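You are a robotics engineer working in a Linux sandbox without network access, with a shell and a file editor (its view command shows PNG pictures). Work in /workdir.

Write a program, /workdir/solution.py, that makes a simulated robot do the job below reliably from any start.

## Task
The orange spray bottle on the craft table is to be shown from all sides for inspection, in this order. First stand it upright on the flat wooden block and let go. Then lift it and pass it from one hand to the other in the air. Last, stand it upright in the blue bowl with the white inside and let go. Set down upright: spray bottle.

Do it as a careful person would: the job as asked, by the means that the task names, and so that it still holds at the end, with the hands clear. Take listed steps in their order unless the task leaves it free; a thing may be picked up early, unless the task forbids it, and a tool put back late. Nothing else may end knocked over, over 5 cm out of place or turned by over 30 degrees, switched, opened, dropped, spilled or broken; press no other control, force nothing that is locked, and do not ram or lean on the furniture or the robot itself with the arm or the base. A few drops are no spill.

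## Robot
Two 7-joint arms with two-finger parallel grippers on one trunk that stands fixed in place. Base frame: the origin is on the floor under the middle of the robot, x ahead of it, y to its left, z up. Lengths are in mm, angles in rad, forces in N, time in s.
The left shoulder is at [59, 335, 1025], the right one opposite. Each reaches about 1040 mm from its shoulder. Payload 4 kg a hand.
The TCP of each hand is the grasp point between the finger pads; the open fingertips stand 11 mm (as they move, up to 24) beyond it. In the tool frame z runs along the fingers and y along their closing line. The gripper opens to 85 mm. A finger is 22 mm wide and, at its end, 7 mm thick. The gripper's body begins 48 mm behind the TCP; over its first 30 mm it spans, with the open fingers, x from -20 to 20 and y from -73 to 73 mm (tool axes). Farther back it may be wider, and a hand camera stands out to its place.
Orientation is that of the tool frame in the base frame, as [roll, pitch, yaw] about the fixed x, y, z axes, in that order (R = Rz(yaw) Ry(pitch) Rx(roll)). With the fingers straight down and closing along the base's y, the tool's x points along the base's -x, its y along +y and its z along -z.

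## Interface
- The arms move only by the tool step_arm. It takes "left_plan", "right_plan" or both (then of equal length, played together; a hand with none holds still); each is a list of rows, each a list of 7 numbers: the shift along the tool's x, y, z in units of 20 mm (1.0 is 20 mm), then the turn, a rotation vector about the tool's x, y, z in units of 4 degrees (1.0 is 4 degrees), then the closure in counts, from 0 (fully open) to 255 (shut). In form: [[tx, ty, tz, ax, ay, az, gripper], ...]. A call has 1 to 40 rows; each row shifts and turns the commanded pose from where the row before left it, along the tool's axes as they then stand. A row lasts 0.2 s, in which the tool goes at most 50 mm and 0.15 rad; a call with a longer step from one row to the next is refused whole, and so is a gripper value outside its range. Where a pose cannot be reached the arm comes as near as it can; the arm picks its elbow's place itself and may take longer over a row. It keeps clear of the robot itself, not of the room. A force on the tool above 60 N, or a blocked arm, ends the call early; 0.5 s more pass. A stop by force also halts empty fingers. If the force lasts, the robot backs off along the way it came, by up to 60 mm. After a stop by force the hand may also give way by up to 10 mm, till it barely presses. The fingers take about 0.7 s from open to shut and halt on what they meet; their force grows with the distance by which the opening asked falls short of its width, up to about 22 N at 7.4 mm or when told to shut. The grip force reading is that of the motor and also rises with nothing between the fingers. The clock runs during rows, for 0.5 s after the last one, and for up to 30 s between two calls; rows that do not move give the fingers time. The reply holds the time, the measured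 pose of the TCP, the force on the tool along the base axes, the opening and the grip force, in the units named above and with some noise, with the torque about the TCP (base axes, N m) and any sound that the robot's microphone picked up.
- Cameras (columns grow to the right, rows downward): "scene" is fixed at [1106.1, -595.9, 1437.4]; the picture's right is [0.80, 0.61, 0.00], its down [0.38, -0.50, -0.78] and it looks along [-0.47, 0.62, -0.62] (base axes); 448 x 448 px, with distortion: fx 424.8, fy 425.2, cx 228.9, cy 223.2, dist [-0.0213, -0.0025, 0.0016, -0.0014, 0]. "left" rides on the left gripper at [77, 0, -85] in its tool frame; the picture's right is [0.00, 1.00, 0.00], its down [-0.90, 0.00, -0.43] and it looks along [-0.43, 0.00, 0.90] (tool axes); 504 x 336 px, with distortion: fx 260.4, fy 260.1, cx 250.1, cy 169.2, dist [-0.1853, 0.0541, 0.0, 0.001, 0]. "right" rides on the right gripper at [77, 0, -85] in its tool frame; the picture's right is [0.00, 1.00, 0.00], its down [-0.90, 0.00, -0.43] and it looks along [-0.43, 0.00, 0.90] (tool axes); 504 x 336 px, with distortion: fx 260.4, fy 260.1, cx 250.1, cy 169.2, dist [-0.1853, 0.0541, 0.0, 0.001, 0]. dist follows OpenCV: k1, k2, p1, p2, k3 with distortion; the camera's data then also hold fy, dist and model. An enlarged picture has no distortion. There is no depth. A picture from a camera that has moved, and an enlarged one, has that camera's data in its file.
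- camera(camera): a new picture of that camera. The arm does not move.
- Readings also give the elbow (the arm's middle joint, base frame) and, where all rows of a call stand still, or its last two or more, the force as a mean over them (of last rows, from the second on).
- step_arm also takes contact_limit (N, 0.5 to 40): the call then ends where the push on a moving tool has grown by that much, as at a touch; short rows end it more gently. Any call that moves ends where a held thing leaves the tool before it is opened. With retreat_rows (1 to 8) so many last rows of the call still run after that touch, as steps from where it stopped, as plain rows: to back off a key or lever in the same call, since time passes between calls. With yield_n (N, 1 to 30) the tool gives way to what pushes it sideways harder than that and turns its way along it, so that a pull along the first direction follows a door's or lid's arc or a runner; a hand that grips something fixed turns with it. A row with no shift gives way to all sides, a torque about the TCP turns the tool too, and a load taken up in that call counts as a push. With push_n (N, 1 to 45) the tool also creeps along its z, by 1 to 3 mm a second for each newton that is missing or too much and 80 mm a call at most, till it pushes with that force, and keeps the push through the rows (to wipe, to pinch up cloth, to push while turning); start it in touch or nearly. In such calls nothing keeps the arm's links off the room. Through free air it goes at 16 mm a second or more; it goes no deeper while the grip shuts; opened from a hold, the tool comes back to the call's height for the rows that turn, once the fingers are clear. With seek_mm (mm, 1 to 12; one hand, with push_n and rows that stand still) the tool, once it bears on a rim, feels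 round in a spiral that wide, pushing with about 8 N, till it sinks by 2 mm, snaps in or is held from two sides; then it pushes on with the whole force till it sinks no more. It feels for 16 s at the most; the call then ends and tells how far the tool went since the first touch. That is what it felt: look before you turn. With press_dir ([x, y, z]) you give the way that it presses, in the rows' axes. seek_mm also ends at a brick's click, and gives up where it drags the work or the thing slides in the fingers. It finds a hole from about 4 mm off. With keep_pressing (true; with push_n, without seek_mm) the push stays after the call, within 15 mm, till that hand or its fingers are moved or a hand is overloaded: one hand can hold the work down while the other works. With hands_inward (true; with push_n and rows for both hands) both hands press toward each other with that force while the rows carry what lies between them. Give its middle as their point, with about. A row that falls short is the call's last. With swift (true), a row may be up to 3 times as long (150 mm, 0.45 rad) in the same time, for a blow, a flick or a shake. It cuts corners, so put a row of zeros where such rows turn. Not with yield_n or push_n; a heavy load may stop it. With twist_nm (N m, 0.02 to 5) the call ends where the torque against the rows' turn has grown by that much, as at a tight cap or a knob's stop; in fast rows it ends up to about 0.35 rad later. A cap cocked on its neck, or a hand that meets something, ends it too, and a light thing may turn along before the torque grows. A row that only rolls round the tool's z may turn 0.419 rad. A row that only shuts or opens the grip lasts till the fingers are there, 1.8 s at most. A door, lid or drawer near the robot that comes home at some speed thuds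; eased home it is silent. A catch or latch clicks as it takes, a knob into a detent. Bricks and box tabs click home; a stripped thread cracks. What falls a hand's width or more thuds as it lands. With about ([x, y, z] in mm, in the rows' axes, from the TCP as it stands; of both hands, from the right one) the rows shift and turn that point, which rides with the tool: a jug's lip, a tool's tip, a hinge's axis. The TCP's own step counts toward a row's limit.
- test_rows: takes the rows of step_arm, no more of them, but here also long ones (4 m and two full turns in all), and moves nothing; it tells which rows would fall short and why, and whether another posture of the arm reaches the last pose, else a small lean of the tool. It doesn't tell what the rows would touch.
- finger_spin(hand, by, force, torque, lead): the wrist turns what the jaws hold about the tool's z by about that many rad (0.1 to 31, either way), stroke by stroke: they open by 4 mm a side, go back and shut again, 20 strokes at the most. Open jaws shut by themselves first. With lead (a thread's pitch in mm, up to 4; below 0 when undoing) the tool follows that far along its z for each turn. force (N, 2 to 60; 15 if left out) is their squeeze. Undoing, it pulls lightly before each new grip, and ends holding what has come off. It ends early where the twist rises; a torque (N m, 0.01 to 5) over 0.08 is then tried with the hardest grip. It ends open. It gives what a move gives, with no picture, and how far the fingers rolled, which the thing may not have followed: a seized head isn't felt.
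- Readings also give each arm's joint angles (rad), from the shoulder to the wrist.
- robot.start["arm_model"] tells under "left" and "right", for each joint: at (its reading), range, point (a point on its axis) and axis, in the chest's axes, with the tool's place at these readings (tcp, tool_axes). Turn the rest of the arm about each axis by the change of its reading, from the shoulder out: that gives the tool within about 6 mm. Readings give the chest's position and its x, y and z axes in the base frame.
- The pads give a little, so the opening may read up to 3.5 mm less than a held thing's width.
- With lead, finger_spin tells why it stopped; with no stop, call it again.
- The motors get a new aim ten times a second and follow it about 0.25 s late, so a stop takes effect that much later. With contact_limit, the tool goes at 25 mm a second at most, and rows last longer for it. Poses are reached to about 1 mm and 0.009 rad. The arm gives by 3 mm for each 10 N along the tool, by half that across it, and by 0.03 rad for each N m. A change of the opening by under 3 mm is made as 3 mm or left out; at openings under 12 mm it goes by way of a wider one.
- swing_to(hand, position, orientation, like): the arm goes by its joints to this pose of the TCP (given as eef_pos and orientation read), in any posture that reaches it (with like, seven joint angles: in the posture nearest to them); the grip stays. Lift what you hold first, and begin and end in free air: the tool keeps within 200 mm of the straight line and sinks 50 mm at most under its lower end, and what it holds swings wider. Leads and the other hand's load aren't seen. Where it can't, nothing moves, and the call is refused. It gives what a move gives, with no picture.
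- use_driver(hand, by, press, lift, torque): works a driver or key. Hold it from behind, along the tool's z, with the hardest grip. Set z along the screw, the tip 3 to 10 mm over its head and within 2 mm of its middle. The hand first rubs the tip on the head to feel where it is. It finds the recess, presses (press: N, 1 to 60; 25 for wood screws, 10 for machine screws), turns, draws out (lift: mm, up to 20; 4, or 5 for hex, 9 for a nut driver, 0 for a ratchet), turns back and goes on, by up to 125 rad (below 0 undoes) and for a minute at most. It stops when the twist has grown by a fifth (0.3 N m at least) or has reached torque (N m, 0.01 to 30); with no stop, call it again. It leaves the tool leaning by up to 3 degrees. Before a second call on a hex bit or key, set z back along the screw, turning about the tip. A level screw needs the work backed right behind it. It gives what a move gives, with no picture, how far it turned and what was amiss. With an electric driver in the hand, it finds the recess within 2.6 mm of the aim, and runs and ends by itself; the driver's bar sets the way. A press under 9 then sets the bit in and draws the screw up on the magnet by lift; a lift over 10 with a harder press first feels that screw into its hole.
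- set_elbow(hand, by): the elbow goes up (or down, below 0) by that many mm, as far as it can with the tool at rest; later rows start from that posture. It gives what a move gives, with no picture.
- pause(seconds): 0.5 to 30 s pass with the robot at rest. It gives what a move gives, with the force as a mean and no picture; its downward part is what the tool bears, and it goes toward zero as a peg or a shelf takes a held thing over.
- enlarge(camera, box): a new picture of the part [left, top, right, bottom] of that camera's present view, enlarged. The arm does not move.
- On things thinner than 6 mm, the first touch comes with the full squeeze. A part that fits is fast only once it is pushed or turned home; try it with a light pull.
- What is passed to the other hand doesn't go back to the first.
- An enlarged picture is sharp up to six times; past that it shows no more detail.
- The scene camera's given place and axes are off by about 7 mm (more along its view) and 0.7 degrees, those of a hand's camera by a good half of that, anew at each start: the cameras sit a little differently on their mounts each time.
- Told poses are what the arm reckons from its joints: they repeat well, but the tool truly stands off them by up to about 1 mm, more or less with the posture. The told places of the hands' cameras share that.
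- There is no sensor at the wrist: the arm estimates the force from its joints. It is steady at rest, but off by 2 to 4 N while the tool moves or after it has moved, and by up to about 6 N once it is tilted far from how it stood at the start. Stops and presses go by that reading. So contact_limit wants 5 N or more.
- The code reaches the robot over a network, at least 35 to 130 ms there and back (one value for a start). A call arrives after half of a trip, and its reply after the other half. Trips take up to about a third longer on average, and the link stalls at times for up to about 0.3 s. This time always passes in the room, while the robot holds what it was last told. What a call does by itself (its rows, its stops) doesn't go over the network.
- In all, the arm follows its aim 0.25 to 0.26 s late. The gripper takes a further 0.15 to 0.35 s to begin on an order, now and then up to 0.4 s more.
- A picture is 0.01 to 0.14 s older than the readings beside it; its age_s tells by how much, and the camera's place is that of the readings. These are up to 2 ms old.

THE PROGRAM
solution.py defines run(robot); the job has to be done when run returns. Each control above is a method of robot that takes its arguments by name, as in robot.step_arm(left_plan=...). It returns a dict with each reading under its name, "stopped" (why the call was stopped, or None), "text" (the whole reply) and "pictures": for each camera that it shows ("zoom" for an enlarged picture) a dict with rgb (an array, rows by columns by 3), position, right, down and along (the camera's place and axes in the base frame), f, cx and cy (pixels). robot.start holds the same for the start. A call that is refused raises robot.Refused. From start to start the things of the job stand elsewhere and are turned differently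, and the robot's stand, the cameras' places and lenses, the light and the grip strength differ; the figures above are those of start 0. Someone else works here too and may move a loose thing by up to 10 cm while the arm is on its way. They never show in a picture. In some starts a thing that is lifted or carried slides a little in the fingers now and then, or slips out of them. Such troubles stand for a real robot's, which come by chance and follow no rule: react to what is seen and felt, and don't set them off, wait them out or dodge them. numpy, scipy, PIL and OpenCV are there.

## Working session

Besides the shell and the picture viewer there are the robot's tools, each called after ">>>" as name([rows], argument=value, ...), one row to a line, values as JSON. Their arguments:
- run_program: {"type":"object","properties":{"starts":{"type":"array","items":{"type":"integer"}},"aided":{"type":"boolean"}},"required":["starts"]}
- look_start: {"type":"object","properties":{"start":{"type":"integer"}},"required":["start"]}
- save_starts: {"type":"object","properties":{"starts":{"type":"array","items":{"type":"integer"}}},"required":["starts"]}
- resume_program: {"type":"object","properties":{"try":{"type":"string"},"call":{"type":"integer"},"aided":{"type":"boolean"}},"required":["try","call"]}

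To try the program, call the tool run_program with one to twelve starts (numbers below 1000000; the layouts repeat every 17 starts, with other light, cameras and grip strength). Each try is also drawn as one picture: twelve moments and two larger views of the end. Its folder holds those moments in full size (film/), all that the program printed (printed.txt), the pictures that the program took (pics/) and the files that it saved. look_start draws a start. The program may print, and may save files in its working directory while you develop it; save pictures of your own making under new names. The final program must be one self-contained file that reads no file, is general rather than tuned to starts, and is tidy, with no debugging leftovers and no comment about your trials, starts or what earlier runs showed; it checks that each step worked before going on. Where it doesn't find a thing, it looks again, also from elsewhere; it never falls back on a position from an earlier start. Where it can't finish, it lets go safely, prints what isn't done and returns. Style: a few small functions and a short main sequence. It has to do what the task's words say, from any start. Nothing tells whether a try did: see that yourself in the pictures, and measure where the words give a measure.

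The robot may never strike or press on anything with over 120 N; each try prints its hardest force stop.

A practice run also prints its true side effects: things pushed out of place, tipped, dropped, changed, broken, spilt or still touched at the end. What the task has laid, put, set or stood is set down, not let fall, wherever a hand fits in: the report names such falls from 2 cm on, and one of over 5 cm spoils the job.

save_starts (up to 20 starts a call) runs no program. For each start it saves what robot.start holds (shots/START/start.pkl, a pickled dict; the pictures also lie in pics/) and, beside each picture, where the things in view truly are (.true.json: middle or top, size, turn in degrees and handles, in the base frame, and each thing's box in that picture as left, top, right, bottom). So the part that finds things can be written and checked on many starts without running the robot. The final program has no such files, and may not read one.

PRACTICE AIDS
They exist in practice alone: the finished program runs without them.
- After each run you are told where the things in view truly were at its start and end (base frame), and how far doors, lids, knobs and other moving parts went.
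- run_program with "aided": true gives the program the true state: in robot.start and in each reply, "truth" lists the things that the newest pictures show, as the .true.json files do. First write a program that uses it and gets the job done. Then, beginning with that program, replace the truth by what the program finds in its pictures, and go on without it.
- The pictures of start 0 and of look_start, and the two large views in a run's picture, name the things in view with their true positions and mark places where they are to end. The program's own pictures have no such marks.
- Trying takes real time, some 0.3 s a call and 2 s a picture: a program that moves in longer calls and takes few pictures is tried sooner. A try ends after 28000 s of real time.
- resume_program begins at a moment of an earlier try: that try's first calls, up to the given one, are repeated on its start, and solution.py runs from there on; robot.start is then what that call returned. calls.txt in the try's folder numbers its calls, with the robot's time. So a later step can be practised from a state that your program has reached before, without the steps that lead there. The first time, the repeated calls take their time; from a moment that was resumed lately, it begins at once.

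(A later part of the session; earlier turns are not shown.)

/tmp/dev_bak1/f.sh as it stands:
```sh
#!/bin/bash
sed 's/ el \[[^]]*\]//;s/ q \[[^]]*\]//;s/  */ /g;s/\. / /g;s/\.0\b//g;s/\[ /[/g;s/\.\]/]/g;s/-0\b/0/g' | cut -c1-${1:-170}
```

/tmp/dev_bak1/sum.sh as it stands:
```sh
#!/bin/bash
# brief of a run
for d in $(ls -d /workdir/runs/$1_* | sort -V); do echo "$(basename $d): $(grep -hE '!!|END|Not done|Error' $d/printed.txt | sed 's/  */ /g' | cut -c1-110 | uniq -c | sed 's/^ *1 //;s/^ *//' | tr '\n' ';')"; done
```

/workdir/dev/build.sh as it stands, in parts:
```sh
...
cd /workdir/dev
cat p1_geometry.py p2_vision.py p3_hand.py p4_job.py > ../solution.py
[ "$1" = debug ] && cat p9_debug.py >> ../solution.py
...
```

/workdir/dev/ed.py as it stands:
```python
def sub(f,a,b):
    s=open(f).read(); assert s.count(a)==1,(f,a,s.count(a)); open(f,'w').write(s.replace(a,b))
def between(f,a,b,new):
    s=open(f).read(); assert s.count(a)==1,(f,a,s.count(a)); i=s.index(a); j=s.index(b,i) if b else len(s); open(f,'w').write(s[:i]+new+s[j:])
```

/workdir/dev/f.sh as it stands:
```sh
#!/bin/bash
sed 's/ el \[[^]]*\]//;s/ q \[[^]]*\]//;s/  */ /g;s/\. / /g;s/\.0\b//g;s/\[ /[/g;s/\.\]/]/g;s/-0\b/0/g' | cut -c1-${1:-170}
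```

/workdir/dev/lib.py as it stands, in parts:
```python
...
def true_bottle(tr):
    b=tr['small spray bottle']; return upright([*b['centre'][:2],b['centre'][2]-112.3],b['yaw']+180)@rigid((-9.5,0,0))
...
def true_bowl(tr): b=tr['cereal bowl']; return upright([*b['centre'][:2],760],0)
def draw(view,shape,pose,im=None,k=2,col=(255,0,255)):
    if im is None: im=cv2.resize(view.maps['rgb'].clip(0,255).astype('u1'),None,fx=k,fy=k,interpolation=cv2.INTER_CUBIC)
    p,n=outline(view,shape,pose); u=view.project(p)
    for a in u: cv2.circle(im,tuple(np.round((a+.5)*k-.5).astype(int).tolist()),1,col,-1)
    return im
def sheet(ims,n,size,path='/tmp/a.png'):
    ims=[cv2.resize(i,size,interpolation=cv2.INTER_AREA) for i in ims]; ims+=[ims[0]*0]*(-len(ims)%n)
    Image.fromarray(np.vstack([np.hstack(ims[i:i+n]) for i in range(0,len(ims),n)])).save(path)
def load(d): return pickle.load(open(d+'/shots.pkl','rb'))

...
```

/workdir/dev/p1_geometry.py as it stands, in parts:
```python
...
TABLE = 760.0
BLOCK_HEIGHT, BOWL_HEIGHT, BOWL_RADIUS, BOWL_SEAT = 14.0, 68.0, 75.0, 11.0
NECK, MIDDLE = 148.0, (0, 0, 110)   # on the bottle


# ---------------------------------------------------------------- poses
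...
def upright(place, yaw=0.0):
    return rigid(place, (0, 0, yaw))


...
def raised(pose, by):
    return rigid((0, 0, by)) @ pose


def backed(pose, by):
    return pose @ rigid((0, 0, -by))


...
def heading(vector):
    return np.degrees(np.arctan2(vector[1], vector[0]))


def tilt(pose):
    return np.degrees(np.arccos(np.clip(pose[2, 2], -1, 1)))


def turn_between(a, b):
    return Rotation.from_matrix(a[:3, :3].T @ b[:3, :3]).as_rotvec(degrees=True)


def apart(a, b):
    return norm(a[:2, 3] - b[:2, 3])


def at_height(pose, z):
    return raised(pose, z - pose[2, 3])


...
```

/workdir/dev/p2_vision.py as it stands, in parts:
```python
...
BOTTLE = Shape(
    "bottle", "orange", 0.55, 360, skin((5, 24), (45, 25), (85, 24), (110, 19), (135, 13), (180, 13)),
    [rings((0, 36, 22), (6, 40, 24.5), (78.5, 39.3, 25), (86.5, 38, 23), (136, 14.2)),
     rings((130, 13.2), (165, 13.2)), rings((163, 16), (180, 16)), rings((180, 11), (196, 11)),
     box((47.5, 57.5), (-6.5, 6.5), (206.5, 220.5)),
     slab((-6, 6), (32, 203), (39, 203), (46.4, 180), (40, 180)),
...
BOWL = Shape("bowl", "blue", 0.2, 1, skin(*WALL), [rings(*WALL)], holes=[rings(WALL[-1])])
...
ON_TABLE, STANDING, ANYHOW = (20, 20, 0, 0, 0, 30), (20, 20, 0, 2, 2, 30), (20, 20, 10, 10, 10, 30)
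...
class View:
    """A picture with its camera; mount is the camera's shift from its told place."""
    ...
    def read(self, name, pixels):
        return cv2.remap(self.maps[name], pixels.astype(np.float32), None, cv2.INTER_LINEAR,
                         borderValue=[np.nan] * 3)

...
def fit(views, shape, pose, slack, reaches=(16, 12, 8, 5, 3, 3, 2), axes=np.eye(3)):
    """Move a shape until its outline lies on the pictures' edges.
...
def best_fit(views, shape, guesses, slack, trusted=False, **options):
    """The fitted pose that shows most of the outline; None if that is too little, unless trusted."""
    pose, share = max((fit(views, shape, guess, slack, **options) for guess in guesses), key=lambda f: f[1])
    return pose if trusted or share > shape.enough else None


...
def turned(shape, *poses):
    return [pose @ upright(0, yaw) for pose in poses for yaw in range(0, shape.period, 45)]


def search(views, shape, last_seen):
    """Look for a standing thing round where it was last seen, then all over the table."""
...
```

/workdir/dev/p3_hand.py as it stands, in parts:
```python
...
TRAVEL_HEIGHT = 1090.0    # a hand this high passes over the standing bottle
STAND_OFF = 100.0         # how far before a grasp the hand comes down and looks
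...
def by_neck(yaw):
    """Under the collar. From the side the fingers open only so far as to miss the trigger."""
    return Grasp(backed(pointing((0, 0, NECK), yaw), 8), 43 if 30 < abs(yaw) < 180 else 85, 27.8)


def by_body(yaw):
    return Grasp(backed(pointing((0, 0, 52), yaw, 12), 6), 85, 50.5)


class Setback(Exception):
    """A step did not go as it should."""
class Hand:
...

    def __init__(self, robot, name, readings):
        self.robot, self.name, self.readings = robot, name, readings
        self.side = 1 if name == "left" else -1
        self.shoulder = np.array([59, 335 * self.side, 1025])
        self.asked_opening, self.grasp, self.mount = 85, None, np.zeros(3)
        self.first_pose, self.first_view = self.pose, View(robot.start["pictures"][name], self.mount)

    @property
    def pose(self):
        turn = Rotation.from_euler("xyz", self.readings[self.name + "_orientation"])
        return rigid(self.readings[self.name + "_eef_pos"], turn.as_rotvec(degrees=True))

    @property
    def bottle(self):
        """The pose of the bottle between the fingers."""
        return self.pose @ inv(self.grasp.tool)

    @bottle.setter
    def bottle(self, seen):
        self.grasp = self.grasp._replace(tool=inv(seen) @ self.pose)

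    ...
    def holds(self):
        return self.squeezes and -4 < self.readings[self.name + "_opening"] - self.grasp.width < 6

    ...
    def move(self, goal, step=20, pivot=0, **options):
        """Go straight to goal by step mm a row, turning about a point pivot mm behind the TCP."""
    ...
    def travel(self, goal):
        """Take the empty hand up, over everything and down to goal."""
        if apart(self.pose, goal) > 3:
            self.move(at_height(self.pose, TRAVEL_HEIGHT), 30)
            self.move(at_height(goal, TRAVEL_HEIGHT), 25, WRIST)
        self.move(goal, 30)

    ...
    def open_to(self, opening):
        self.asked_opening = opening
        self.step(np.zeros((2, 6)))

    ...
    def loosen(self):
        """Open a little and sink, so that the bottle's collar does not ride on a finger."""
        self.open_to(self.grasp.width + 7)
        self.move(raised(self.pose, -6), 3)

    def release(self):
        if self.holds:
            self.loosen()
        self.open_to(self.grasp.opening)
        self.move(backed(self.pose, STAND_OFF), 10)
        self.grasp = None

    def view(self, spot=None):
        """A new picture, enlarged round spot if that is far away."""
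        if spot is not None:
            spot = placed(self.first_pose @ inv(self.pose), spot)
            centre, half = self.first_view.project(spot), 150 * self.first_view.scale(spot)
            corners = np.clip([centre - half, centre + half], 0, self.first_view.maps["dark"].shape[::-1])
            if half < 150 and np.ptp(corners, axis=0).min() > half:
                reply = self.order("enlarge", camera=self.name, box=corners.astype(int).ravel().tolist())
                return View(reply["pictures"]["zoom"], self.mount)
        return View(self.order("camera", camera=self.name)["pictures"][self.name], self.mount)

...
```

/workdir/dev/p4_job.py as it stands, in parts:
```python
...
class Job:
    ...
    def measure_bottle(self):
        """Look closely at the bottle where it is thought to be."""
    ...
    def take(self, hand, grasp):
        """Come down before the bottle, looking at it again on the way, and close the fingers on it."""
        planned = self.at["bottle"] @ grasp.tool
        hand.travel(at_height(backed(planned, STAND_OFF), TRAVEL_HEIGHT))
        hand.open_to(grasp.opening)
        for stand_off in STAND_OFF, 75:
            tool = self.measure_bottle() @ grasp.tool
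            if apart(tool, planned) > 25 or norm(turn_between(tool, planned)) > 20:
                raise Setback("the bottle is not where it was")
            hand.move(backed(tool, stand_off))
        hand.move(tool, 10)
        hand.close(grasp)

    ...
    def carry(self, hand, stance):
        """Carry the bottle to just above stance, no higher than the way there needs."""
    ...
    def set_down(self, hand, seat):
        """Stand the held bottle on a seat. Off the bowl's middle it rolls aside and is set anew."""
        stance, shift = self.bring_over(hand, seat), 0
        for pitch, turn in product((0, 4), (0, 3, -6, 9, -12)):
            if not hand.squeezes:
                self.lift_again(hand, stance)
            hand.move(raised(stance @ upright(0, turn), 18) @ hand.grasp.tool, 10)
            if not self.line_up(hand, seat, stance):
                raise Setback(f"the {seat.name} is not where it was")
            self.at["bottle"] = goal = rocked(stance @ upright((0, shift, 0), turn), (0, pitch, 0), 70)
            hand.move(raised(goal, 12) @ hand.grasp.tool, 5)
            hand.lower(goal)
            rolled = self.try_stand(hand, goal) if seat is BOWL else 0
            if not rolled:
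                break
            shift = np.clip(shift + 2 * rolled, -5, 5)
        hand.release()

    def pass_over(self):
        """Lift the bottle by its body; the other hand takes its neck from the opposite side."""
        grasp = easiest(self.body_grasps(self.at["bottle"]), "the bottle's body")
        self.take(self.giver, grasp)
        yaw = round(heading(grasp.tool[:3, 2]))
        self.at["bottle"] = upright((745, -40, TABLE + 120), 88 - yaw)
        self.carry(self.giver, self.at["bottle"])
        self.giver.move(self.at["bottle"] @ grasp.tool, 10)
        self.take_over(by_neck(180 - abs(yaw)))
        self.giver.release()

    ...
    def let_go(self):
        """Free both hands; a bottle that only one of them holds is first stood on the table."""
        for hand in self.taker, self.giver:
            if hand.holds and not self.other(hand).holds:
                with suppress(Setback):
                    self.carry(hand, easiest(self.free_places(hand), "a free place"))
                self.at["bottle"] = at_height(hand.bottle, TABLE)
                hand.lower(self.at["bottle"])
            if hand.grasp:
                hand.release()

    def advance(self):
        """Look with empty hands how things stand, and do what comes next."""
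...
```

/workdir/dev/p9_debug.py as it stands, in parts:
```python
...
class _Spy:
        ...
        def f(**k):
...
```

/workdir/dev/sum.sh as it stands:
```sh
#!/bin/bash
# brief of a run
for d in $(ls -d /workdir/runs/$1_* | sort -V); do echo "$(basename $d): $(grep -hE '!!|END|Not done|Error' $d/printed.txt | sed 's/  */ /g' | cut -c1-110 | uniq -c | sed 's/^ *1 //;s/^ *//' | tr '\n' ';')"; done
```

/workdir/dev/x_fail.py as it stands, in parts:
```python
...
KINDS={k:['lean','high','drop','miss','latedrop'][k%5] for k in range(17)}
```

>>> run_program(starts=[136,137,138,139,140,141,142,143,146,147], aided=true)

```text
start 136: the program ran to its end; ended at 257 s after 169 calls; force stops 0; side effects: none; picture: runs/022_start136/film.png
truly, at the start (base frame, mm): small spray bottle middle [844.0, -73.0, 872.0], turned 149.0 degrees; wooden base middle [818.0, -239.0, 767.0], turned -123.0 degrees; cereal bowl middle [851.0, 284.0, 794.0], turned 163.0 degrees
truly, at the end (base frame, mm): small spray bottle middle [847.0, 299.0, 882.0], turned -16.0 degrees; wooden base middle [818.0, -239.0, 767.0], turned -123.0 degrees; cereal bowl middle [851.0, 284.0, 794.0], turned 164.0 degrees; small spray bottle trigger middle [821.0, 318.0, 949.0], turned to -0.0 degrees (shut 0.0, open 20.0)
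truly, parts that move: small spray bottle trigger turns from 0 (shut) to 20 (open) degrees: -0 at the start, -0 to -0 on the way, -0 at the end; stapler top turns from -9 (shut) to -140 (open) degrees: -8.8 at the start, -8.8 to -8.8 on the way, -8.8 at the end; staple magazine turns from -7 (shut) to 2 (open) degrees: -6.6 at the start, -6.6 to -6.6 on the way, -6.6 at the end

start 137: the program ran to its end; ended at 208 s after 117 calls; force stops 0; side effects: none; picture: runs/022_start137/film.png
truly, at the start (base frame, mm): small spray bottle middle [769.0, 133.0, 872.0], turned 69.0 degrees; wooden base middle [907.0, -108.0, 767.0], turned 132.0 degrees; cereal bowl middle [803.0, 299.0, 794.0], turned 91.0 degrees; small spray bottle trigger middle [758.0, 104.0, 940.0], turned to -0.0 degrees (shut 0.0, open 20.0)
truly, at the end (base frame, mm): small spray bottle middle [811.0, 296.0, 883.0], turned 176.0 degrees; wooden base middle [907.0, -108.0, 767.0], turned 132.0 degrees; cereal bowl middle [803.0, 299.0, 794.0], turned 91.0 degrees; small spray bottle trigger middle [842.0, 292.0, 951.0], turned to -0.0 degrees (shut 0.0, open 20.0)
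truly, parts that move: small spray bottle trigger turns from 0 (shut) to 20 (open) degrees: -0 at the start, -0 to -0 on the way, -0 at the end; stapler top turns from -9 (shut) to -140 (open) degrees: -8.8 at the start, -8.8 to -8.8 on the way, -8.8 at the end; staple magazine turns from -7 (shut) to 2 (open) degrees: -6.6 at the start, -6.6 to -6.6 on the way, -6.6 at the end

start 138: the program ran to its end; ended at 327 s after 169 calls; force stops 0; side effects: none; picture: runs/022_start138/film.png
truly, at the start (base frame, mm): small spray bottle middle [749.0, 2.0, 872.0], turned -39.0 degrees; wooden base middle [913.0, 35.0, 767.0], turned -33.0 degrees; cereal bowl middle [771.0, 325.0, 794.0], turned -142.0 degrees; small spray bottle trigger middle [726.0, 22.0, 940.0], turned to -0.0 degrees (shut 0.0, open 20.0)
truly, at the end (base frame, mm): small spray bottle middle [762.0, 323.0, 883.0], turned -6.0 degrees; wooden base middle [913.0, 35.0, 767.0], turned -33.0 degrees; cereal bowl middle [771.0, 325.0, 794.0], turned -142.0 degrees; small spray bottle trigger middle [731.0, 325.0, 951.0], turned to -0.0 degrees (shut 0.0, open 20.0)
truly, parts that move: small spray bottle trigger turns from 0 (shut) to 20 (open) degrees: -0 at the start, -0 to -0 on the way, -0 at the end; stapler top turns from -9 (shut) to -140 (open) degrees: -8.8 at the start, -8.8 to -8.8 on the way, -8.8 at the end; staple magazine turns from -7 (shut) to 2 (open) degrees: -6.6 at the start, -6.6 to -6.6 on the way, -6.6 at the end

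start 139: the program ran to its end; ended at 298 s after 171 calls; force stops 0; side effects: none; picture: runs/022_start139/film.png
truly, at the start (base frame, mm): small spray bottle middle [756.0, -135.0, 872.0], turned -154.0 degrees; wooden base middle [756.0, -275.0, 767.0], turned 43.0 degrees; cereal bowl middle [829.0, 120.0, 794.0], turned -10.0 degrees; small spray bottle trigger middle [783.0, -122.0, 940.0], turned to -0.0 degrees (shut 0.0, open 20.0)
truly, at the end (base frame, mm): small spray bottle middle [820.0, 121.0, 883.0], turned -27.0 degrees; wooden base middle [756.0, -275.0, 767.0], turned 43.0 degrees; cereal bowl middle [829.0, 120.0, 794.0], turned -10.0 degrees
truly, parts that move: small spray bottle trigger turns from 0 (shut) to 20 (open) degrees: -0 at the start, -0 to -0 on the way, -0 at the end; stapler top turns from -9 (shut) to -140 (open) degrees: -8.8 at the start, -8.8 to -8.8 on the way, -8.8 at the end; staple magazine turns from -7 (shut) to 2 (open) degrees: -6.6 at the start, -6.6 to -6.6 on the way, -6.6 at the end; pupil of eye two turns from 0 (shut) to 360 (open) degrees: 0 at the start, 0 to 0 on the way, 0 at the end; pupil of eye one turns from 0 (shut) to 360 (open) degrees: -0.2 at the start, -0.2 to -0.2 on the way, -0.2 at the end

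start 140: the program ran to its end; ended at 301 s after 170 calls; force stops 0; side effects: none; picture: runs/022_start140/film.png
truly, at the start (base frame, mm): small spray bottle middle [805.0, 65.0, 872.0], turned 36.0 degrees; wooden base middle [919.0, -153.0, 767.0], turned 131.0 degrees; cereal bowl middle [925.0, 509.0, 794.0], turned 35.0 degrees
truly, at the end (base frame, mm): small spray bottle middle [936.0, 509.0, 883.0], turned 179.0 degrees; wooden base middle [919.0, -153.0, 767.0], turned 131.0 degrees; cereal bowl middle [925.0, 509.0, 794.0], turned 35.0 degrees; small spray bottle trigger middle [970.0, 509.0, 949.0], turned to -0.0 degrees (shut 0.0, open 20.0)
truly, parts that move: small spray bottle trigger turns from 0 (shut) to 20 (open) degrees: -0 at the start, -0 to -0 on the way, -0 at the end; stapler top turns from -9 (shut) to -140 (open) degrees: -8.8 at the start, -8.8 to -8.8 on the way, -8.8 at the end; staple magazine turns from -7 (shut) to 2 (open) degrees: -6.6 at the start, -6.6 to -6.6 on the way, -6.6 at the end

start 141: the program ran to its end; ended at 414 s after 174 calls; force stops 0; side effects: spray tipped; spray on the floor; spray was dropped, not set down; picture: runs/022_start141/film.png
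truly, at the start (base frame, mm): small spray bottle middle [899.0, 58.0, 872.0], turned 13.0 degrees; wooden base middle [801.0, -283.0, 767.0], turned -126.0 degrees; cereal bowl middle [878.0, 373.0, 794.0], turned 32.0 degrees
truly, at the end (base frame, mm): small spray bottle middle [229.0, -151.0, 22.0], turned -41.0 degrees; wooden base middle [801.0, -283.0, 767.0], turned -126.0 degrees; cereal bowl middle [878.0, 373.0, 794.0], turned 32.0 degrees; paper offcut middle [976.0, -553.0, 761.0], its own corners [[953.0, -533.0, 762.0], [987.0, -582.0, 761.0], [1007.0, -568.0, 761.0], [973.0, -519.0, 762.0]], 100% lying open
truly, parts that move: small spray bottle trigger turns from 0 (shut) to 20 (open) degrees: -0 at the start, -0 to -0 on the way, -0 at the end; stapler top turns from -9 (shut) to -140 (open) degrees: -8.8 at the start, -8.8 to -8.8 on the way, -8.8 at the end; staple magazine turns from -7 (shut) to 2 (open) degrees: -6.6 at the start, -6.6 to -6.6 on the way, -6.6 at the end

start 142: the program ran to its end; ended at 219 s after 133 calls; force stops 0; side effects: none; picture: runs/022_start142/film.png
truly, at the start (base frame, mm): small spray bottle middle [715.0, 101.0, 872.0], turned -87.0 degrees; wooden base middle [793.0, -81.0, 767.0], turned -4.0 degrees; cereal bowl middle [784.0, 352.0, 794.0], turned 28.0 degrees; small spray bottle trigger middle [713.0, 132.0, 940.0], turned to -0.0 degrees (shut 0.0, open 20.0)
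truly, at the end (base frame, mm): small spray bottle middle [778.0, 358.0, 883.0], turned -14.0 degrees; wooden base middle [793.0, -81.0, 767.0], turned -4.0 degrees; cereal bowl middle [784.0, 352.0, 794.0], turned 29.0 degrees; small spray bottle trigger middle [749.0, 370.0, 951.0], turned to -0.0 degrees (shut 0.0, open 20.0)
truly, parts that move: small spray bottle trigger turns from 0 (shut) to 20 (open) degrees: -0 at the start, -0 to -0 on the way, -0 at the end; stapler top turns from -9 (shut) to -140 (open) degrees: -8.8 at the start, -8.8 to -8.8 on the way, -8.8 at the end; staple magazine turns from -7 (shut) to 2 (open) degrees: -6.6 at the start, -6.6 to -6.6 on the way, -6.6 at the end

start 143: the program ran to its end; ended at 423 s after 185 calls; force stops 0; side effects: spray tipped; spray on the floor; spray was dropped, not set down; picture: runs/022_start143/film.png
truly, at the start (base frame, mm): small spray bottle middle [794.0, 108.0, 872.0], turned 13.0 degrees; wooden base middle [736.0, -8.0, 767.0], turned -161.0 degrees; cereal bowl middle [697.0, 312.0, 794.0], turned 16.0 degrees; small spray bottle trigger middle [764.0, 101.0, 940.0], turned to -0.0 degrees (shut 0.0, open 20.0)
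truly, at the end (base frame, mm): small spray bottle middle [134.0, -200.0, 77.0], turned -174.0 degrees; wooden base middle [736.0, -7.0, 767.0], turned -161.0 degrees; cereal bowl middle [697.0, 312.0, 794.0], turned 16.0 degrees; paper foot middle [966.0, -411.0, 761.0], its own corners [[957.0, -398.0, 761.0], [951.0, -414.0, 760.0], [973.0, -431.0, 761.0], [985.0, -400.0, 762.0]], 100% lying open; paper tail middle [940.0, -300.0, 761.0], its own corners [[932.0, -271.0, 761.0], [927.0, -319.0, 762.0], [934.0, -322.0, 762.0], [968.0, -288.0, 761.0]], 100% lying open
truly, parts that move: small spray bottle trigger turns from 0 (shut) to 20 (open) degrees: -0 at the start, -0 to -0 on the way, -0 at the end; stapler top turns from -9 (shut) to -140 (open) degrees: -8.8 at the start, -8.8 to -8.8 on the way, -8.8 at the end; staple magazine turns from -7 (shut) to 2 (open) degrees: -6.6 at the start, -6.6 to -6.6 on the way, -6.6 at the end

start 146: the program ran to its end; ended at 202 s after 111 calls; force stops 0; side effects: none; picture: runs/022_start146/film.png
truly, at the start (base frame, mm): small spray bottle middle [845.0, 92.0, 872.0], turned 136.0 degrees; wooden base middle [765.0, -297.0, 767.0], turned -111.0 degrees; cereal bowl middle [706.0, 411.0, 794.0], turned 86.0 degrees
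truly, at the end (base frame, mm): small spray bottle middle [716.0, 407.0, 883.0], turned 167.0 degrees; wooden base middle [765.0, -297.0, 767.0], turned -111.0 degrees; cereal bowl middle [706.0, 411.0, 794.0], turned 86.0 degrees; small spray bottle trigger middle [747.0, 399.0, 950.0], turned to -0.0 degrees (shut 0.0, open 20.0)
truly, parts that move: small spray bottle trigger turns from 0 (shut) to 20 (open) degrees: -0 at the start, -0 to -0 on the way, -0 at the end; stapler top turns from -9 (shut) to -140 (open) degrees: -8.8 at the start, -8.8 to -8.8 on the way, -8.8 at the end; staple magazine turns from -7 (shut) to 2 (open) degrees: -6.6 at the start, -6.6 to -6.6 on the way, -6.6 at the end

start 147: the program ran to its end; ended at 213 s after 116 calls; force stops 0; side effects: none; picture: runs/022_start147/film.png
truly, at the start (base frame, mm): small spray bottle middle [920.0, 3.0, 872.0], turned -92.0 degrees; wooden base middle [887.0, -142.0, 767.0], turned -43.0 degrees; cereal bowl middle [749.0, 84.0, 794.0], turned -79.0 degrees
truly, at the end (base frame, mm): small spray bottle middle [741.0, 85.0, 883.0], turned -27.0 degrees; wooden base middle [887.0, -142.0, 767.0], turned -43.0 degrees; cereal bowl middle [749.0, 84.0, 794.0], turned -79.0 degrees
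truly, parts that move: small spray bottle trigger turns from 0 (shut) to 20 (open) degrees: -0 at the start, -0 to -0 on the way, -0 at the end; stapler top turns from -9 (shut) to -140 (open) degrees: -8.8 at the start, -8.8 to -8.8 on the way, -8.8 at the end; staple magazine turns from -7 (shut) to 2 (open) degrees: -6.6 at the start, -6.6 to -6.6 on the way, -6.6 at the end; pupil of eye two turns from 0 (shut) to 360 (open) degrees: 0 at the start, 0 to 0 on the way, 0 at the end
```

```bash
cd /workdir; dev/sum.sh 022
```

```text
022_start136: !!FAKE lean;!!LEANS-1 9 (1.2);!!FAKE blind;8  !!SETBACK the bottle is not where it was;Not done: standing it in the bowl;END done 2 real 463 cpu 28;
022_start137: !!FAKE high;!!LEANS-1 5 (-2.7);!!FREE 2 (-0.6);END done 3 real 349 cpu 10;
022_start138: !!FAKE drop;!!SETBACK the bottle slipped in the giving hand;!!FREE 2 (-0.7);END done 3 real 552 cpu 15;
022_start139: !!FAKE miss;!!SETBACK the left hand has no proper hold of the bottle;!!FREE 2 (-0.2);END done 3 real 503 cpu 16;
022_start140: !!FAKE latedrop;!!SETBACK the left hand has no proper hold of the bottle;!!FREE 2 (0.7);END done 3 real 500 cpu 15;
022_start141: !!SETBACK the right hand has no proper hold of the bottle;!!MOVED bottle [739.0, -193.0, 887.0] [740.0, -187.0, 1061.0];!!MOVED bottle [740.0, -187.0, 1061.0] [520.0, -530.0, 1067.0];!!MOVED bottle [520.0, -530.0, 1067.0] [607.0, -203.0, 1072.0];!!MOVED bottle [606.0, -203.0, 1073.0] [683.0, -517.0, 1064.0];!!SETBACK the bottle is not to be seen;!!MOVED bottle [682.0, -517.0, 1067.0] [527.0, -527.0, 1064.0];!!MOVED bottle [528.0, -526.0, 1064.0] [608.0, -205.0, 1074.0];!!MOVED bottle [608.0, -205.0, 1073.0] [683.0, -517.0, 1064.0];!!SETBACK the bottle is not to be seen;!!MOVED bottle [684.0, -513.0, 1065.0]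 [526.0, -527.0, 1065.0];!!MOVED bottle [530.0, -525.0, 1063.0] [606.0, -204.0, 1071.0];!!MOVED bottle [606.0, -206.0, 1073.0] [681.0, -517.0, 1063.0];!!SETBACK the bottle is not to be seen;!!MOVED bottle [687.0, -513.0, 1065.0] [531.0, -523.0, 1063.0];!!MOVED bottle [530.0, -526.0, 1062.0] [605.0, -206.0, 1071.0];!!MOVED bottle [606.0, -206.0, 1071.0] [684.0, -518.0, 1064.0];!!SETBACK the bottle is not to be seen;!!MOVED bottle [687.0, -513.0, 1064.0] [532.0, -525.0, 1063.0];!!MOVED bottle [533.0, -525.0, 1062.0] [611.0, -209.0, 1070.0];!!MOVED bottle [607.0, -208.0, 1068.0] [229.0, -151.0, 22.0];4  !!SETBACK the bottle is not to be seen;Not done: passing it to the other hand, standing it in the bowl;END done 1 real 724 cpu 52;
022_start142: !!FAKE high;!!LEANS+1 5 (1.1);!!LEANS-1 2 (-1.2);!!FREE 4 (1.3);END done 3 real 360 cpu 10;
022_start143: !!FAKE drop;!!SETBACK the bottle slipped in the giving hand;!!MOVED bottle [756.0, -176.0, 879.0] [754.0, -178.0, 1005.0];!!MOVED bottle [754.0, -178.0, 1005.0] [532.0, -534.0, 1016.0];!!MOVED bottle [532.0, -533.0, 1013.0] [604.0, -210.0, 1020.0];!!MOVED bottle [603.0, -213.0, 1022.0] [687.0, -525.0, 1014.0];!!SETBACK the bottle is not to be seen;!!MOVED bottle [690.0, -520.0, 1014.0] [529.0, -537.0, 1015.0];!!MOVED bottle [532.0, -535.0, 1012.0] [612.0, -213.0, 1021.0];!!MOVED bottle [606.0, -213.0, 1022.0] [693.0, -518.0, 1014.0];!!SETBACK the bottle is not to be seen;!!MOVED bottle [690.0, -521.0, 1014.0] [529.0, -538.0, 1014.0];!!MOVED bottle [529.0, -538.0, 1014.0] [540.0, -530.0, 1012.0];!!MOVED bottle [534.0, -534.0, 1011.0] [614.0, -208.0, 1022.0];!!MOVED bottle [611.0, -215.0, 1021.0] [689.0, -522.0, 1012.0];!!SETBACK the bottle is not to be seen;!!MOVED bottle [692.0, -518.0, 1012.0] [532.0, -538.0, 1013.0];!!MOVED bottle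 [533.0, -535.0, 1011.0] [609.0, -210.0, 1020.0];!!MOVED bottle [609.0, -210.0, 1020.0] [598.0, -215.0, 1019.0];!!MOVED bottle [604.0, -215.0, 1019.0] [692.0, -521.0, 1011.0];!!SETBACK the bottle is not to be seen;!!MOVED bottle [691.0, -524.0, 1014.0] [525.0, -539.0, 1013.0];!!MOVED bottle [531.0, -539.0, 1010.0] [542.0, -530.0, 1011.0];!!MOVED bottle [535.0, -535.0, 1010.0] [615.0, -211.0, 1019.0];!!MOVED bottle [615.0, -215.0, 1019.0] [689.0, -530.0, 1011.0];!!SETBACK the bottle is not to be seen;!!MOVED bottle [689.0, -529.0, 1011.0] [526.0, -541.0, 1012.0];!!MOVED bottle [529.0, -540.0, 1009.0] [596.0, -214.0, 1018.0];!!MOVED bottle [596.0, -214.0, 1018.0] [134.0, -200.0, 77.0];3  !!SETBACK the bottle is not to be seen;Not done: passing it to the other hand, standing it in the bowl;END done 1 real 690 cpu 56;
022_start146: !!FAKE lean;!!FREE 2 (-0.9);!!FAKE blind;!!SETBACK the bottle is not where it was;END done 3 real 326 cpu 13;
022_start147: !!FAKE high;!!LEANS+1 4 (2.4);!!FREE 2 (0.4);END done 3 real 363 cpu 10;
```

```bash
cd /workdir && grep -m1 -B4 -A5 "SETBACK" runs/022_start141/printed.txt | dev/f.sh 170; echo; grep -m1 -B8 -A5 "SETBACK" runs/022_start143/printed.txt | dev/f.sh 150; echo;  grep -m1 -B6 -A1 "SETBACK" runs/022_start136/printed.txt | dev/f.sh 150; grep -m1 -B4  "SETBACK" runs/022_start146/printed.txt | dev/f.sh 150; ls runs/022_start141/film runs/022_start141/pics | tr '\n' ' ' | cut -c1-900
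```

```text
55 pass_over/take/close/close/open_to/step r 104.8 [796 -283 828] op 50.8 F [-2 -1 -2] B [794, -284, 886] 30 0 
56 pass_over/carry/move/step r 106 [796 -284 855] op 50.8 F [0 -2 -7] B [793, -285, 913] 30 0 
57 pass_over/carry/move/step r 109.5 [745 -45 857] op 48.9 F [-1 -6 -1] B [745, -64, 872] 94 0 
58 pass_over/move/step r 111.5 [745 -46 898] op 40.5 F [1 -4 -5] B [744, -72, 875] 92 5 STOP stopped in row 5 (right hand): the held thing left the tool; the commanded po
 !!SETBACK the right hand has no proper hold of the bottle
the right hand has no proper hold of the bottle
59 let_go/release/open_to/step r 113.1 [745 -45 897] op 85.3 F [0 -4 -6] B [743, -73, 875] 92 5 
60 let_go/release/move/step r 115.8 [741 -143 917] op 85.3 F [2 -3 -8] B [739, -193, 887] 92 30 
 !!MOVED bottle [739, -193, 887] [740, -187, 1061]
61 survey/find/park/travel/move/step r 117.6 [742 -141 1090] op 85.3 F [0 -3 -9] B [740, -187, 1061] 92 26 

55 pass_over/carry/move/step r 96.2 [745 -47 855] op 50.8 F [-2 0 -6] B [745, -48, 914] 87 1 
56 pass_over/move/step r 98.4 [745 -46 935] op 50.8 F [0 0 -7] B [745, -47, 993] 88 1 
 !!FAKE drop
57 pass_over/take_over/open_to/step r 100 [745 -46 935] op 54.5 F [-2 -1 0] B [750, -56, 888] 84 3 ['heard: thud']
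58 pass_over/take_over/open_to/step r 102.1 [745 -45 935] op 40.3 F [0 -1 2] B [749, -56, 888] 87 3 
59 pass_over/take_over/take_over/move/step l 106.4 [617 125 1027] op 85.1 F [-1 1 -1] B [749, -55, 888] 87 3 
61 pass_over/take_over/take_over/move/step l 110 [748 67 1028] op 85.1 F [-3 2 -2] B [749, -55, 888] 87 3 
 # take_over NONE bottle [745.8 -48.9 834.9] yaw -92 tilt 2.8 share 0.35 err [-2.4 2 59.5] yaw 1 truetilt 3
 !!SETBACK the bottle slipped in the giving hand
the bottle slipped in the giving hand
63 let_go/release/open_to/step r 111.7 [745 -45 934] op 84.8 F [0 -1 -1] B [749, -55, 888] 87 3 
64 let_go/release/move/step r 114.6 [742 -142 958] op 84.8 F [-1 1 1] B [756, -176, 879] 87 15 
 !!MOVED bottle [756, -176, 879] [754, -178, 1005]
65 survey/find/park/travel/move/step r 116.2 [742 -142 1085] op 84.8 F [0 2 -7] B [754, -178, 1005] 88 17 

 # search* block [824.2 -240 760 ] yaw 56 tilt 0 share 0.91 err [6.2 -1 0 ] yaw 0.7
 # search* bowl [856.1 282.6 760 ] yaw -1 tilt 0 share 0.39 err [5.1 -1.4 0 ] yaw 14.8
 # measure_bottle* bottle [853.9 276.5 767.1] yaw 143 tilt 9 share 0.88 err [3.6 0.2 -4.6] yaw -20.8 truetilt 10
103 take_for/take/travel/move/step l 183.4 [773 364 1089] op 85.2 F [1 1 0] B [847, 299, 882] -16 10 
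104 take_for/take/open_to/step l 184.4 [773 364 1089] op 85.2 F [1 1 0] B [847, 299, 882] -16 10 
 # measure_bottle* bottle [853 275.5 768.3] yaw 166 tilt 10.2 share 0.95 err [2.4 -2.2 -3.1] yaw 1.9 truetilt 10
 !!SETBACK the bottle is not where it was
the bottle is not where it was
 # measure_bottle bottle [706 410 771] yaw -14 tilt 1 share 0.90 err [0.6 0.9 0.1] yaw -1.4 truetilt 2
103 take_for/take/move/step l 194.5 [599 416 920] op 85.3 F [-1 -4 3] B [716, 407, 883] 167 2 
 # measure_bottle* bottle [711.9 414 768.4] yaw -4 tilt 2.5 share 0.85 err [6.2 1.5 -2.5] yaw 9.4 truetilt 2
 # measure_bottle bottle [710.3 412.7 771 ] yaw -8 tilt 2 share 0.84 err [4.6 0.4 0.1] yaw 4.7 truetilt 2
 !!SETBACK the bottle is not where it was
runs/022_start141/film: 00_0s.png 01_32s.png 02_53s.png 03_71s.png 04_93s.png 05_118s.png 06_153s.png 07_202s.png 08_243s.png 09_292s.png 10_365s.png 11_414s.png  runs/022_start141/pics: 000_left.json 000_left.png 000_right.json 000_right.png 000_scene.json 000_scene.png 003_right.json 003_right.png 006_left.json 006_left.png 007_right.json 007_right.png 008_left.json 008_left.png 009_zoom.json 009_zoom.png 010_zoom.json 010_zoom.png 015_zoom.json 015_zoom.png 016_zoom.json 016_zoom.png 018_right.json 018_right.png 019_zoom.json 019_zoom.png 034_zoom.json 034_zoom.png 036_zoom.json 036_zoom.png 053_right.json 053_right.png 054_left.json 054_left.png 055_zoom.json 055_zoom.png 056_zoom.json 056_zoom.png 060_zoom.json 060_zoom.png 061_zoom.json 061_zoom.png 064_right.json 064_right.png 065_zoom.json 065_zoom.png 080_right.json 080_right.png 081_left.json 081_left.png 086_right.json 086_rig
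```

```bash
cd /workdir && python -c "
from PIL import Image
a=[Image.open('runs/022_start141/film/05_118s.png'),Image.open('runs/022_start141/pics/080_right.png')]
print([i.size for i in a]); W=sum(i.size[0] for i in a); im=Image.new('RGB',(W,max(i.size[1] for i in a))); x=0
for i in a: im.paste(i,(x,0)); x+=i.size[0]
im.save('/tmp/a.png')"
```

```text
[(640, 400), (504, 336)]
```

View /tmp/a.png

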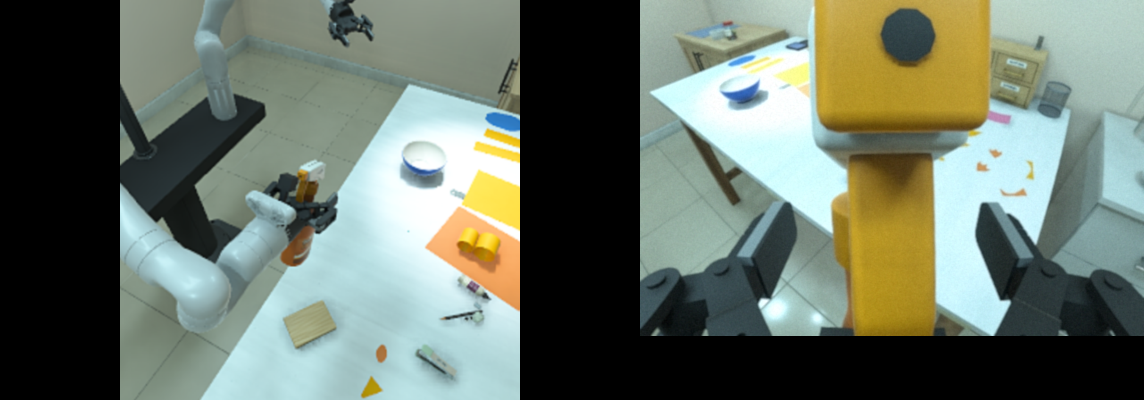

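```bash
cd /workdir && grep "# measure_bottle\|search.* bottle" runs/022_start146/printed.txt | tail -10 | head -3 | dev/f.sh 150; cd dev; cat > t4.py <<'EOF'
from lib import *
import os
from multiprocessing import Pool
def one(d):
    S=load(d); L=[]
    for i,s in enumerate(S[:-3]):
        tr=s['truth']
        if s['tag'].endswith('survey/find') and s['cam']=='right' and 'measure' in S[i+2]['tag'] and apart(true_bottle(tr),true_bowl(tr))<40:
            L.append((os.path.basename(d),S[i:i+4]))
    return L[:1]
R=sum(map(one,sorted(sum([glob.glob('/workdir/runs/%s*'%r) for r in ('015','018','019','020','021','022')],[]))),[])
pickle.dump(R,open('/tmp/final.pkl','wb')); print(len(R))
ims=[]
for n,S in R:
    if n in('022_start146','022_start136'):
        for s in S[2:]:
            v=View(s['pic'],s['mount']); ims.append(draw(v,BOTTLE,true_bottle(s['truth'])))
            m=v.maps['orange']; im=np.dstack([np.nan_to_num(m)*255]*3); im[np.isnan(m)]=(0,0,120); ims.append(im.astype('u1'))
sheet(ims,4,(450,450))
EOF
python t4.py
```

```text
 # measure_bottle bottle [765.5 -301.8 774 ] yaw -121 tilt 0.8 share 0.90 err [0.8 0.5 0.4] yaw 0.1 truetilt 0
 # search* bottle [707.4 409 771 ] yaw -26 tilt 0 share 0.83 err [0 -2.1 0.3] yaw -12.6 truetilt 2
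 # measure_bottle* bottle [707.5 392.8 771.9] yaw -25 tilt 11.6 share 0.86 err [6.7 3.5 0.8] yaw -12 truetilt 2
0Traceback (most recent call last):
  File "/workdir/dev/t4.py", line 19, in <module>
    sheet(ims,4,(450,450))
    ~~~~~^^^^^^^^^^^^^^^^^
  File "/workdir/dev/lib.py", line 15, in sheet
    ims=[cv2.resize(i,size,interpolation=cv2.INTER_AREA) for i in ims]; ims+=[ims[0]*0]*(-len(ims)%n)
                                                                              ~~~^^^
IndexError: list index out of range
```

View /tmp/a.png

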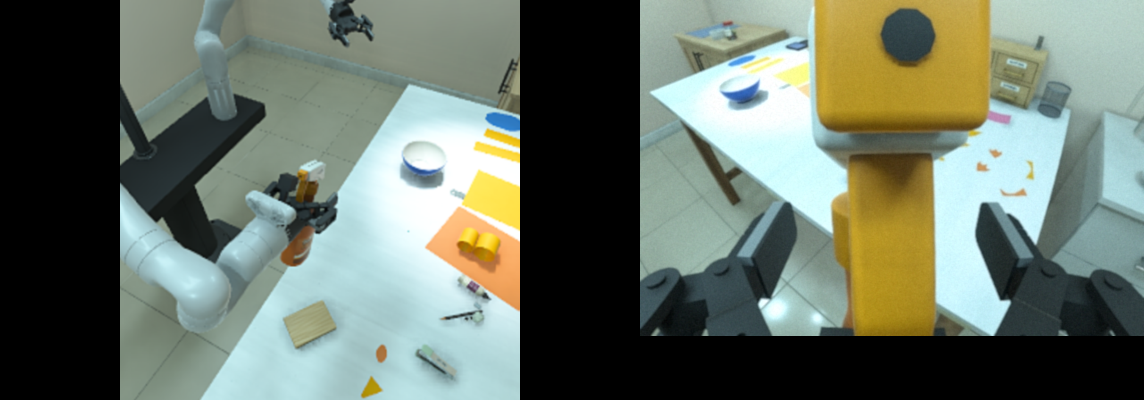

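```bash
cd /workdir/dev; sed -i "s/s\['tag'\].endswith('survey\/find')/'survey\/find' in s['tag']/" t4.py; python t4.py
```

```text
49
```

View /tmp/a.png

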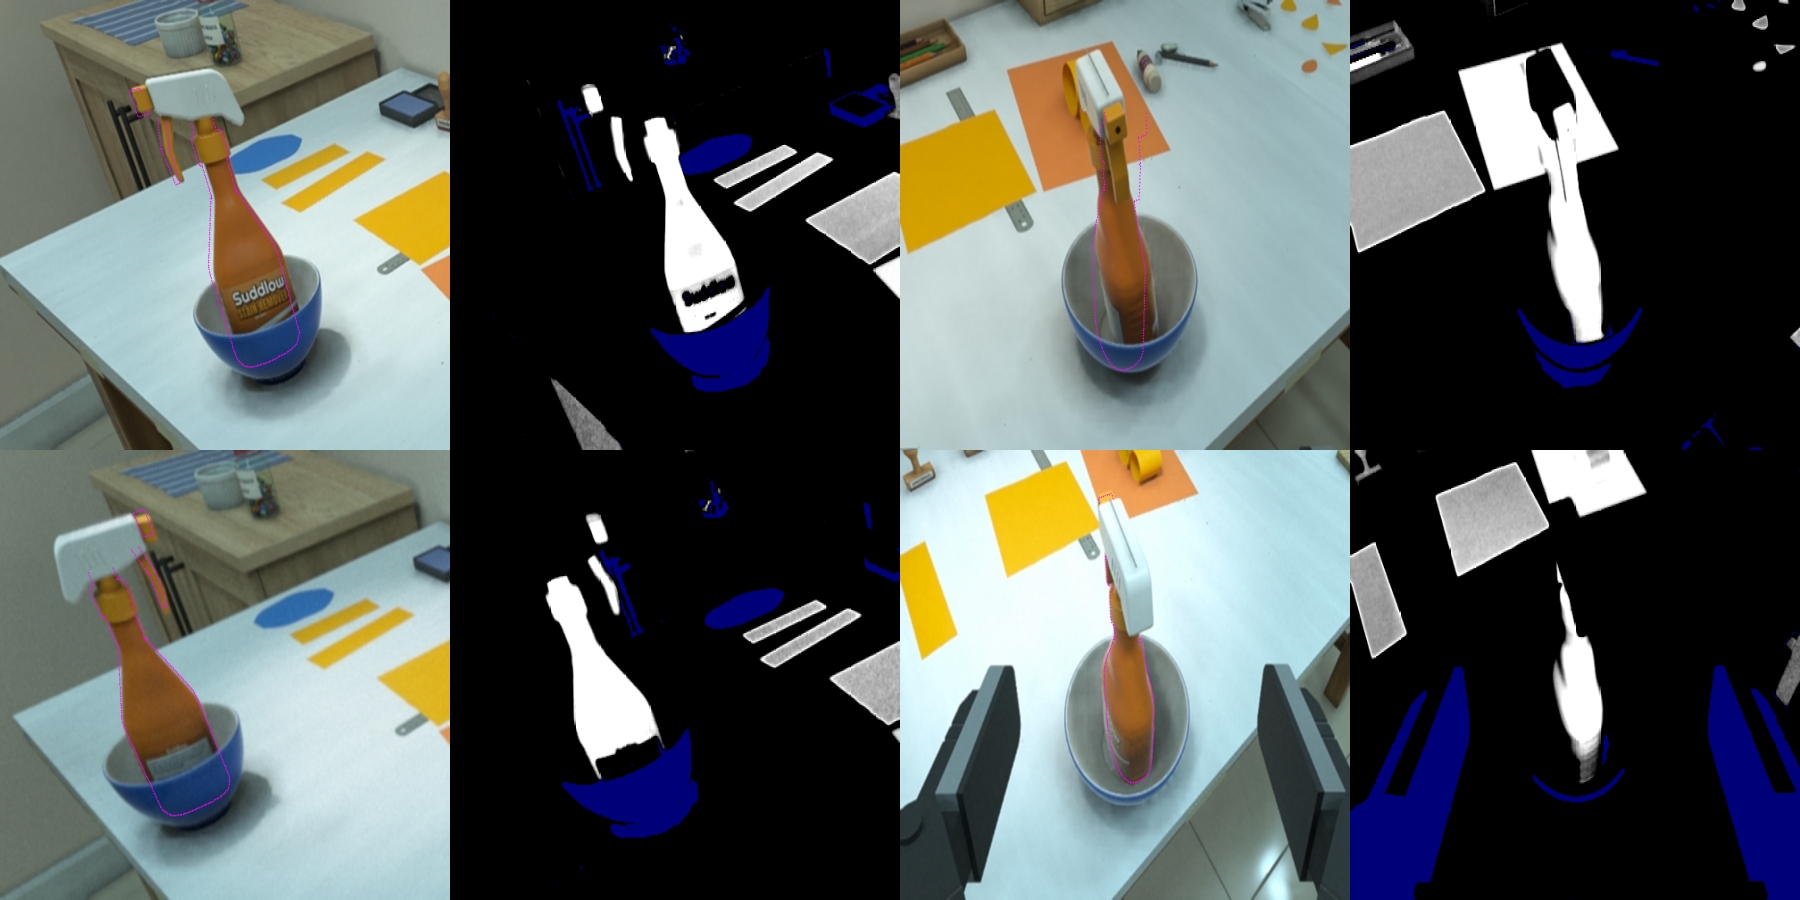

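```bash
cd /workdir/dev; cat > t5.py <<'EOF'
from lib import *
from multiprocessing import Pool
cv2.setNumThreads(1)
R=pickle.load(open('/tmp/final.pkl','rb'))
def one(k):
    n,S=R[k]; V=[View(s['pic'],s['mount']) for s in S]; tr=S[3]['truth']; t=true_bottle(tr)
    g=upright([*true_bowl(tr)[:2,3],771],heading(t[:3,0])+4)
    p=search(V[:2],BOTTLE,g); p=at_height(p,771); out=[tr['small spray bottle']['tilt']]
    dy=lambda q:(heading(q[:3,0])-heading(t[:3,0])+180)%360-180
    for sl in ANYHOW,(20,20,0,4,4,30),(20,20,0,2,2,30):
        F=[fit(V[2:],BOTTLE,x,sl) for x in turned(BOTTLE,p)]
        for pen in 0,0.01:
            q,sh=max(F,key=lambda f:f[1]-pen*tilt(f[0])); out+=[tilt(q),dy(q)]
    return out
E=np.array(Pool(2).map(one,range(len(R))))
np.set_printoptions(precision=1)
for (n,_),e in zip(R,E):
    if e[0]>=6 or np.abs(e[1::2]-e[0]).max()>2.5 or np.abs(e[2::2]).max()>8: print(n,e)
print('tilt rms',np.sqrt(((E[:,1::2]-E[:,:1])**2).mean(0)),'yaw rms',np.sqrt((E[:,2::2]**2).mean(0)))
EOF
time OMP_NUM_THREADS=1 python t5.py
```

```text
015_start13 [10.   9.4 -1.1  9.4 -1.1  9.1 -1.2  9.1 -1.2  5.9 -0.2  4.5 -4.3]
018_start2 [  7.    8.7 -21.3   6.4  -0.1   6.8  -5.2   6.8  -5.2   5.9 -15.8   5.9 -15.8]
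020_start121 [  6.    6.4 -13.6   6.4 -13.6   6.2 -14.2   6.2 -14.2   4.8 -15.1   4.8 -15.1]
021_start125 [  2.    2.9  -1.    2.9  -0.7   2.9  -1.3   0.5 -14.7   2.3  -0.4   0.4 -15.2]
022_start136 [ 10.    9.9 -18.4   9.   -0.7   7.9  -3.    7.9  -3.    3.6 -10.1   3.6 -10.1]
tilt rms [0.7 0.7 0.7 0.7 1.4 1.5] yaw rms [4.8 2.7 3.  3.7 3.9 4.5]
real	0m59.904s
user	1m42.137s
sys	0m1.480s
```

```bash
cd /workdir/dev && python - <<'EOF'
from ed import *
G,V,H,J='p1_geometry.py','p2_vision.py','p3_hand.py','p4_job.py'
sub(V,'''    pose, share = max((fit(views, shape, guess, slack, **options) for guess in guesses), key=lambda f: f[1])
''','''    fits = [fit(views, shape, guess, slack, **options) for guess in guesses]
    pose, share = max(fits, key=lambda found: found[1] - 0.007 * tilt(found[0]))
''')
between(H,'    def release(','    def view','''    def release(self, sink=0):
        """Open, sink if the trigger could catch on the hand, and back away."""
        if self.holds:
            self.loosen()
        self.open_to(self.grasp.opening)
        self.move(raised(self.pose, -sink), 5)
        self.move(backed(self.pose, STAND_OFF), 10)
        self.grasp = None

''')
sub(H,'''    @property
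    def squeezes''','''    @property
    def opening(self):
        return self.readings[self.name + "_opening"]

    @property
    def squeezes''')
sub(H,'-4 < self.readings[self.name + "_opening"] - self','-4 < self.opening - self')
between(J,'        planned = self.at','        hand.move(tool, 10)','''        tool = self.at["bottle"] @ grasp.tool
        hand.travel(at_height(backed(tool, STAND_OFF), TRAVEL_HEIGHT))
        hand.open_to(grasp.opening)
        for stand_off, leeway in (STAND_OFF, 40), (75, 20):
            planned, tool = tool, self.measure_bottle() @ grasp.tool
            if max(apart(tool, planned), norm(turn_between(tool, planned))) > leeway:
                raise Setback("the bottle is not where it was")
            hand.move(backed(tool, stand_off))
''')
sub(J,'''            shift = np.clip(shift + 2 * rolled, -5, 5)
        hand.release()
''','''            shift = np.clip(shift + 2 * rolled, -5, 5)
        hand.release(10 if seat is BOWL else 0)
''')
sub(J,'''        self.carry(self.giver, self.at["bottle"])
''','''        width = self.giver.opening
        self.carry(self.giver, self.at["bottle"])
        if self.giver.opening < width - 0.6:
            raise Setback("the bottle slid down in the giving hand")
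''')
sub(J,'''            if hand.grasp:
                hand.release()
''','''            if hand.grasp:
                slid_through = hand.grasp.width == BODY_WIDTH and not self.taker.holds
                hand.release(max(hand.pose[2, 3] - TABLE - 100, 0) if slid_through else 0)
''')
sub(H,'85, 50.5)','85, BODY_WIDTH)')
sub(H,'85, 27.8)','85, NECK_WIDTH)')
sub(G,'''(0, 0, 110)   # on the bottle
''','''(0, 0, 110)   # on the bottle
NECK_WIDTH, BODY_WIDTH = 27.8, 50.5
''')
s=open('x_fail.py').read(); s=s[:s.index('KINDS={')]+"KINDS={k:'drop' for k in range(17)}; KINDS.update({5:'',15:'',0:'lean',3:'lean',8:'latedrop',16:'latedrop'})\n"; open('x_fail.py','w').write(s)
s=open('sum.sh').read().replace("| tr '\\n' ';')","| head -14 | tr '\\n' ';')"); open('sum.sh','w').write(s)
EOF
./build.sh debug x_fail.py; grep -h "pass_over/carry\|pass_over/take/close" ../runs/02[01]_*/printed.txt | grep -o "op [0-9.]*" | sort | uniq -c | awk '$3<55' | tr '\n' ' '
```

```text
912 solution.py
      1 op 47.9       2 op 50.0       1 op 50.4       1 op 50.5      12 op 50.7      38 op 50.8       6 op 50.9       7 op 51.2       3 op 51.3 
```

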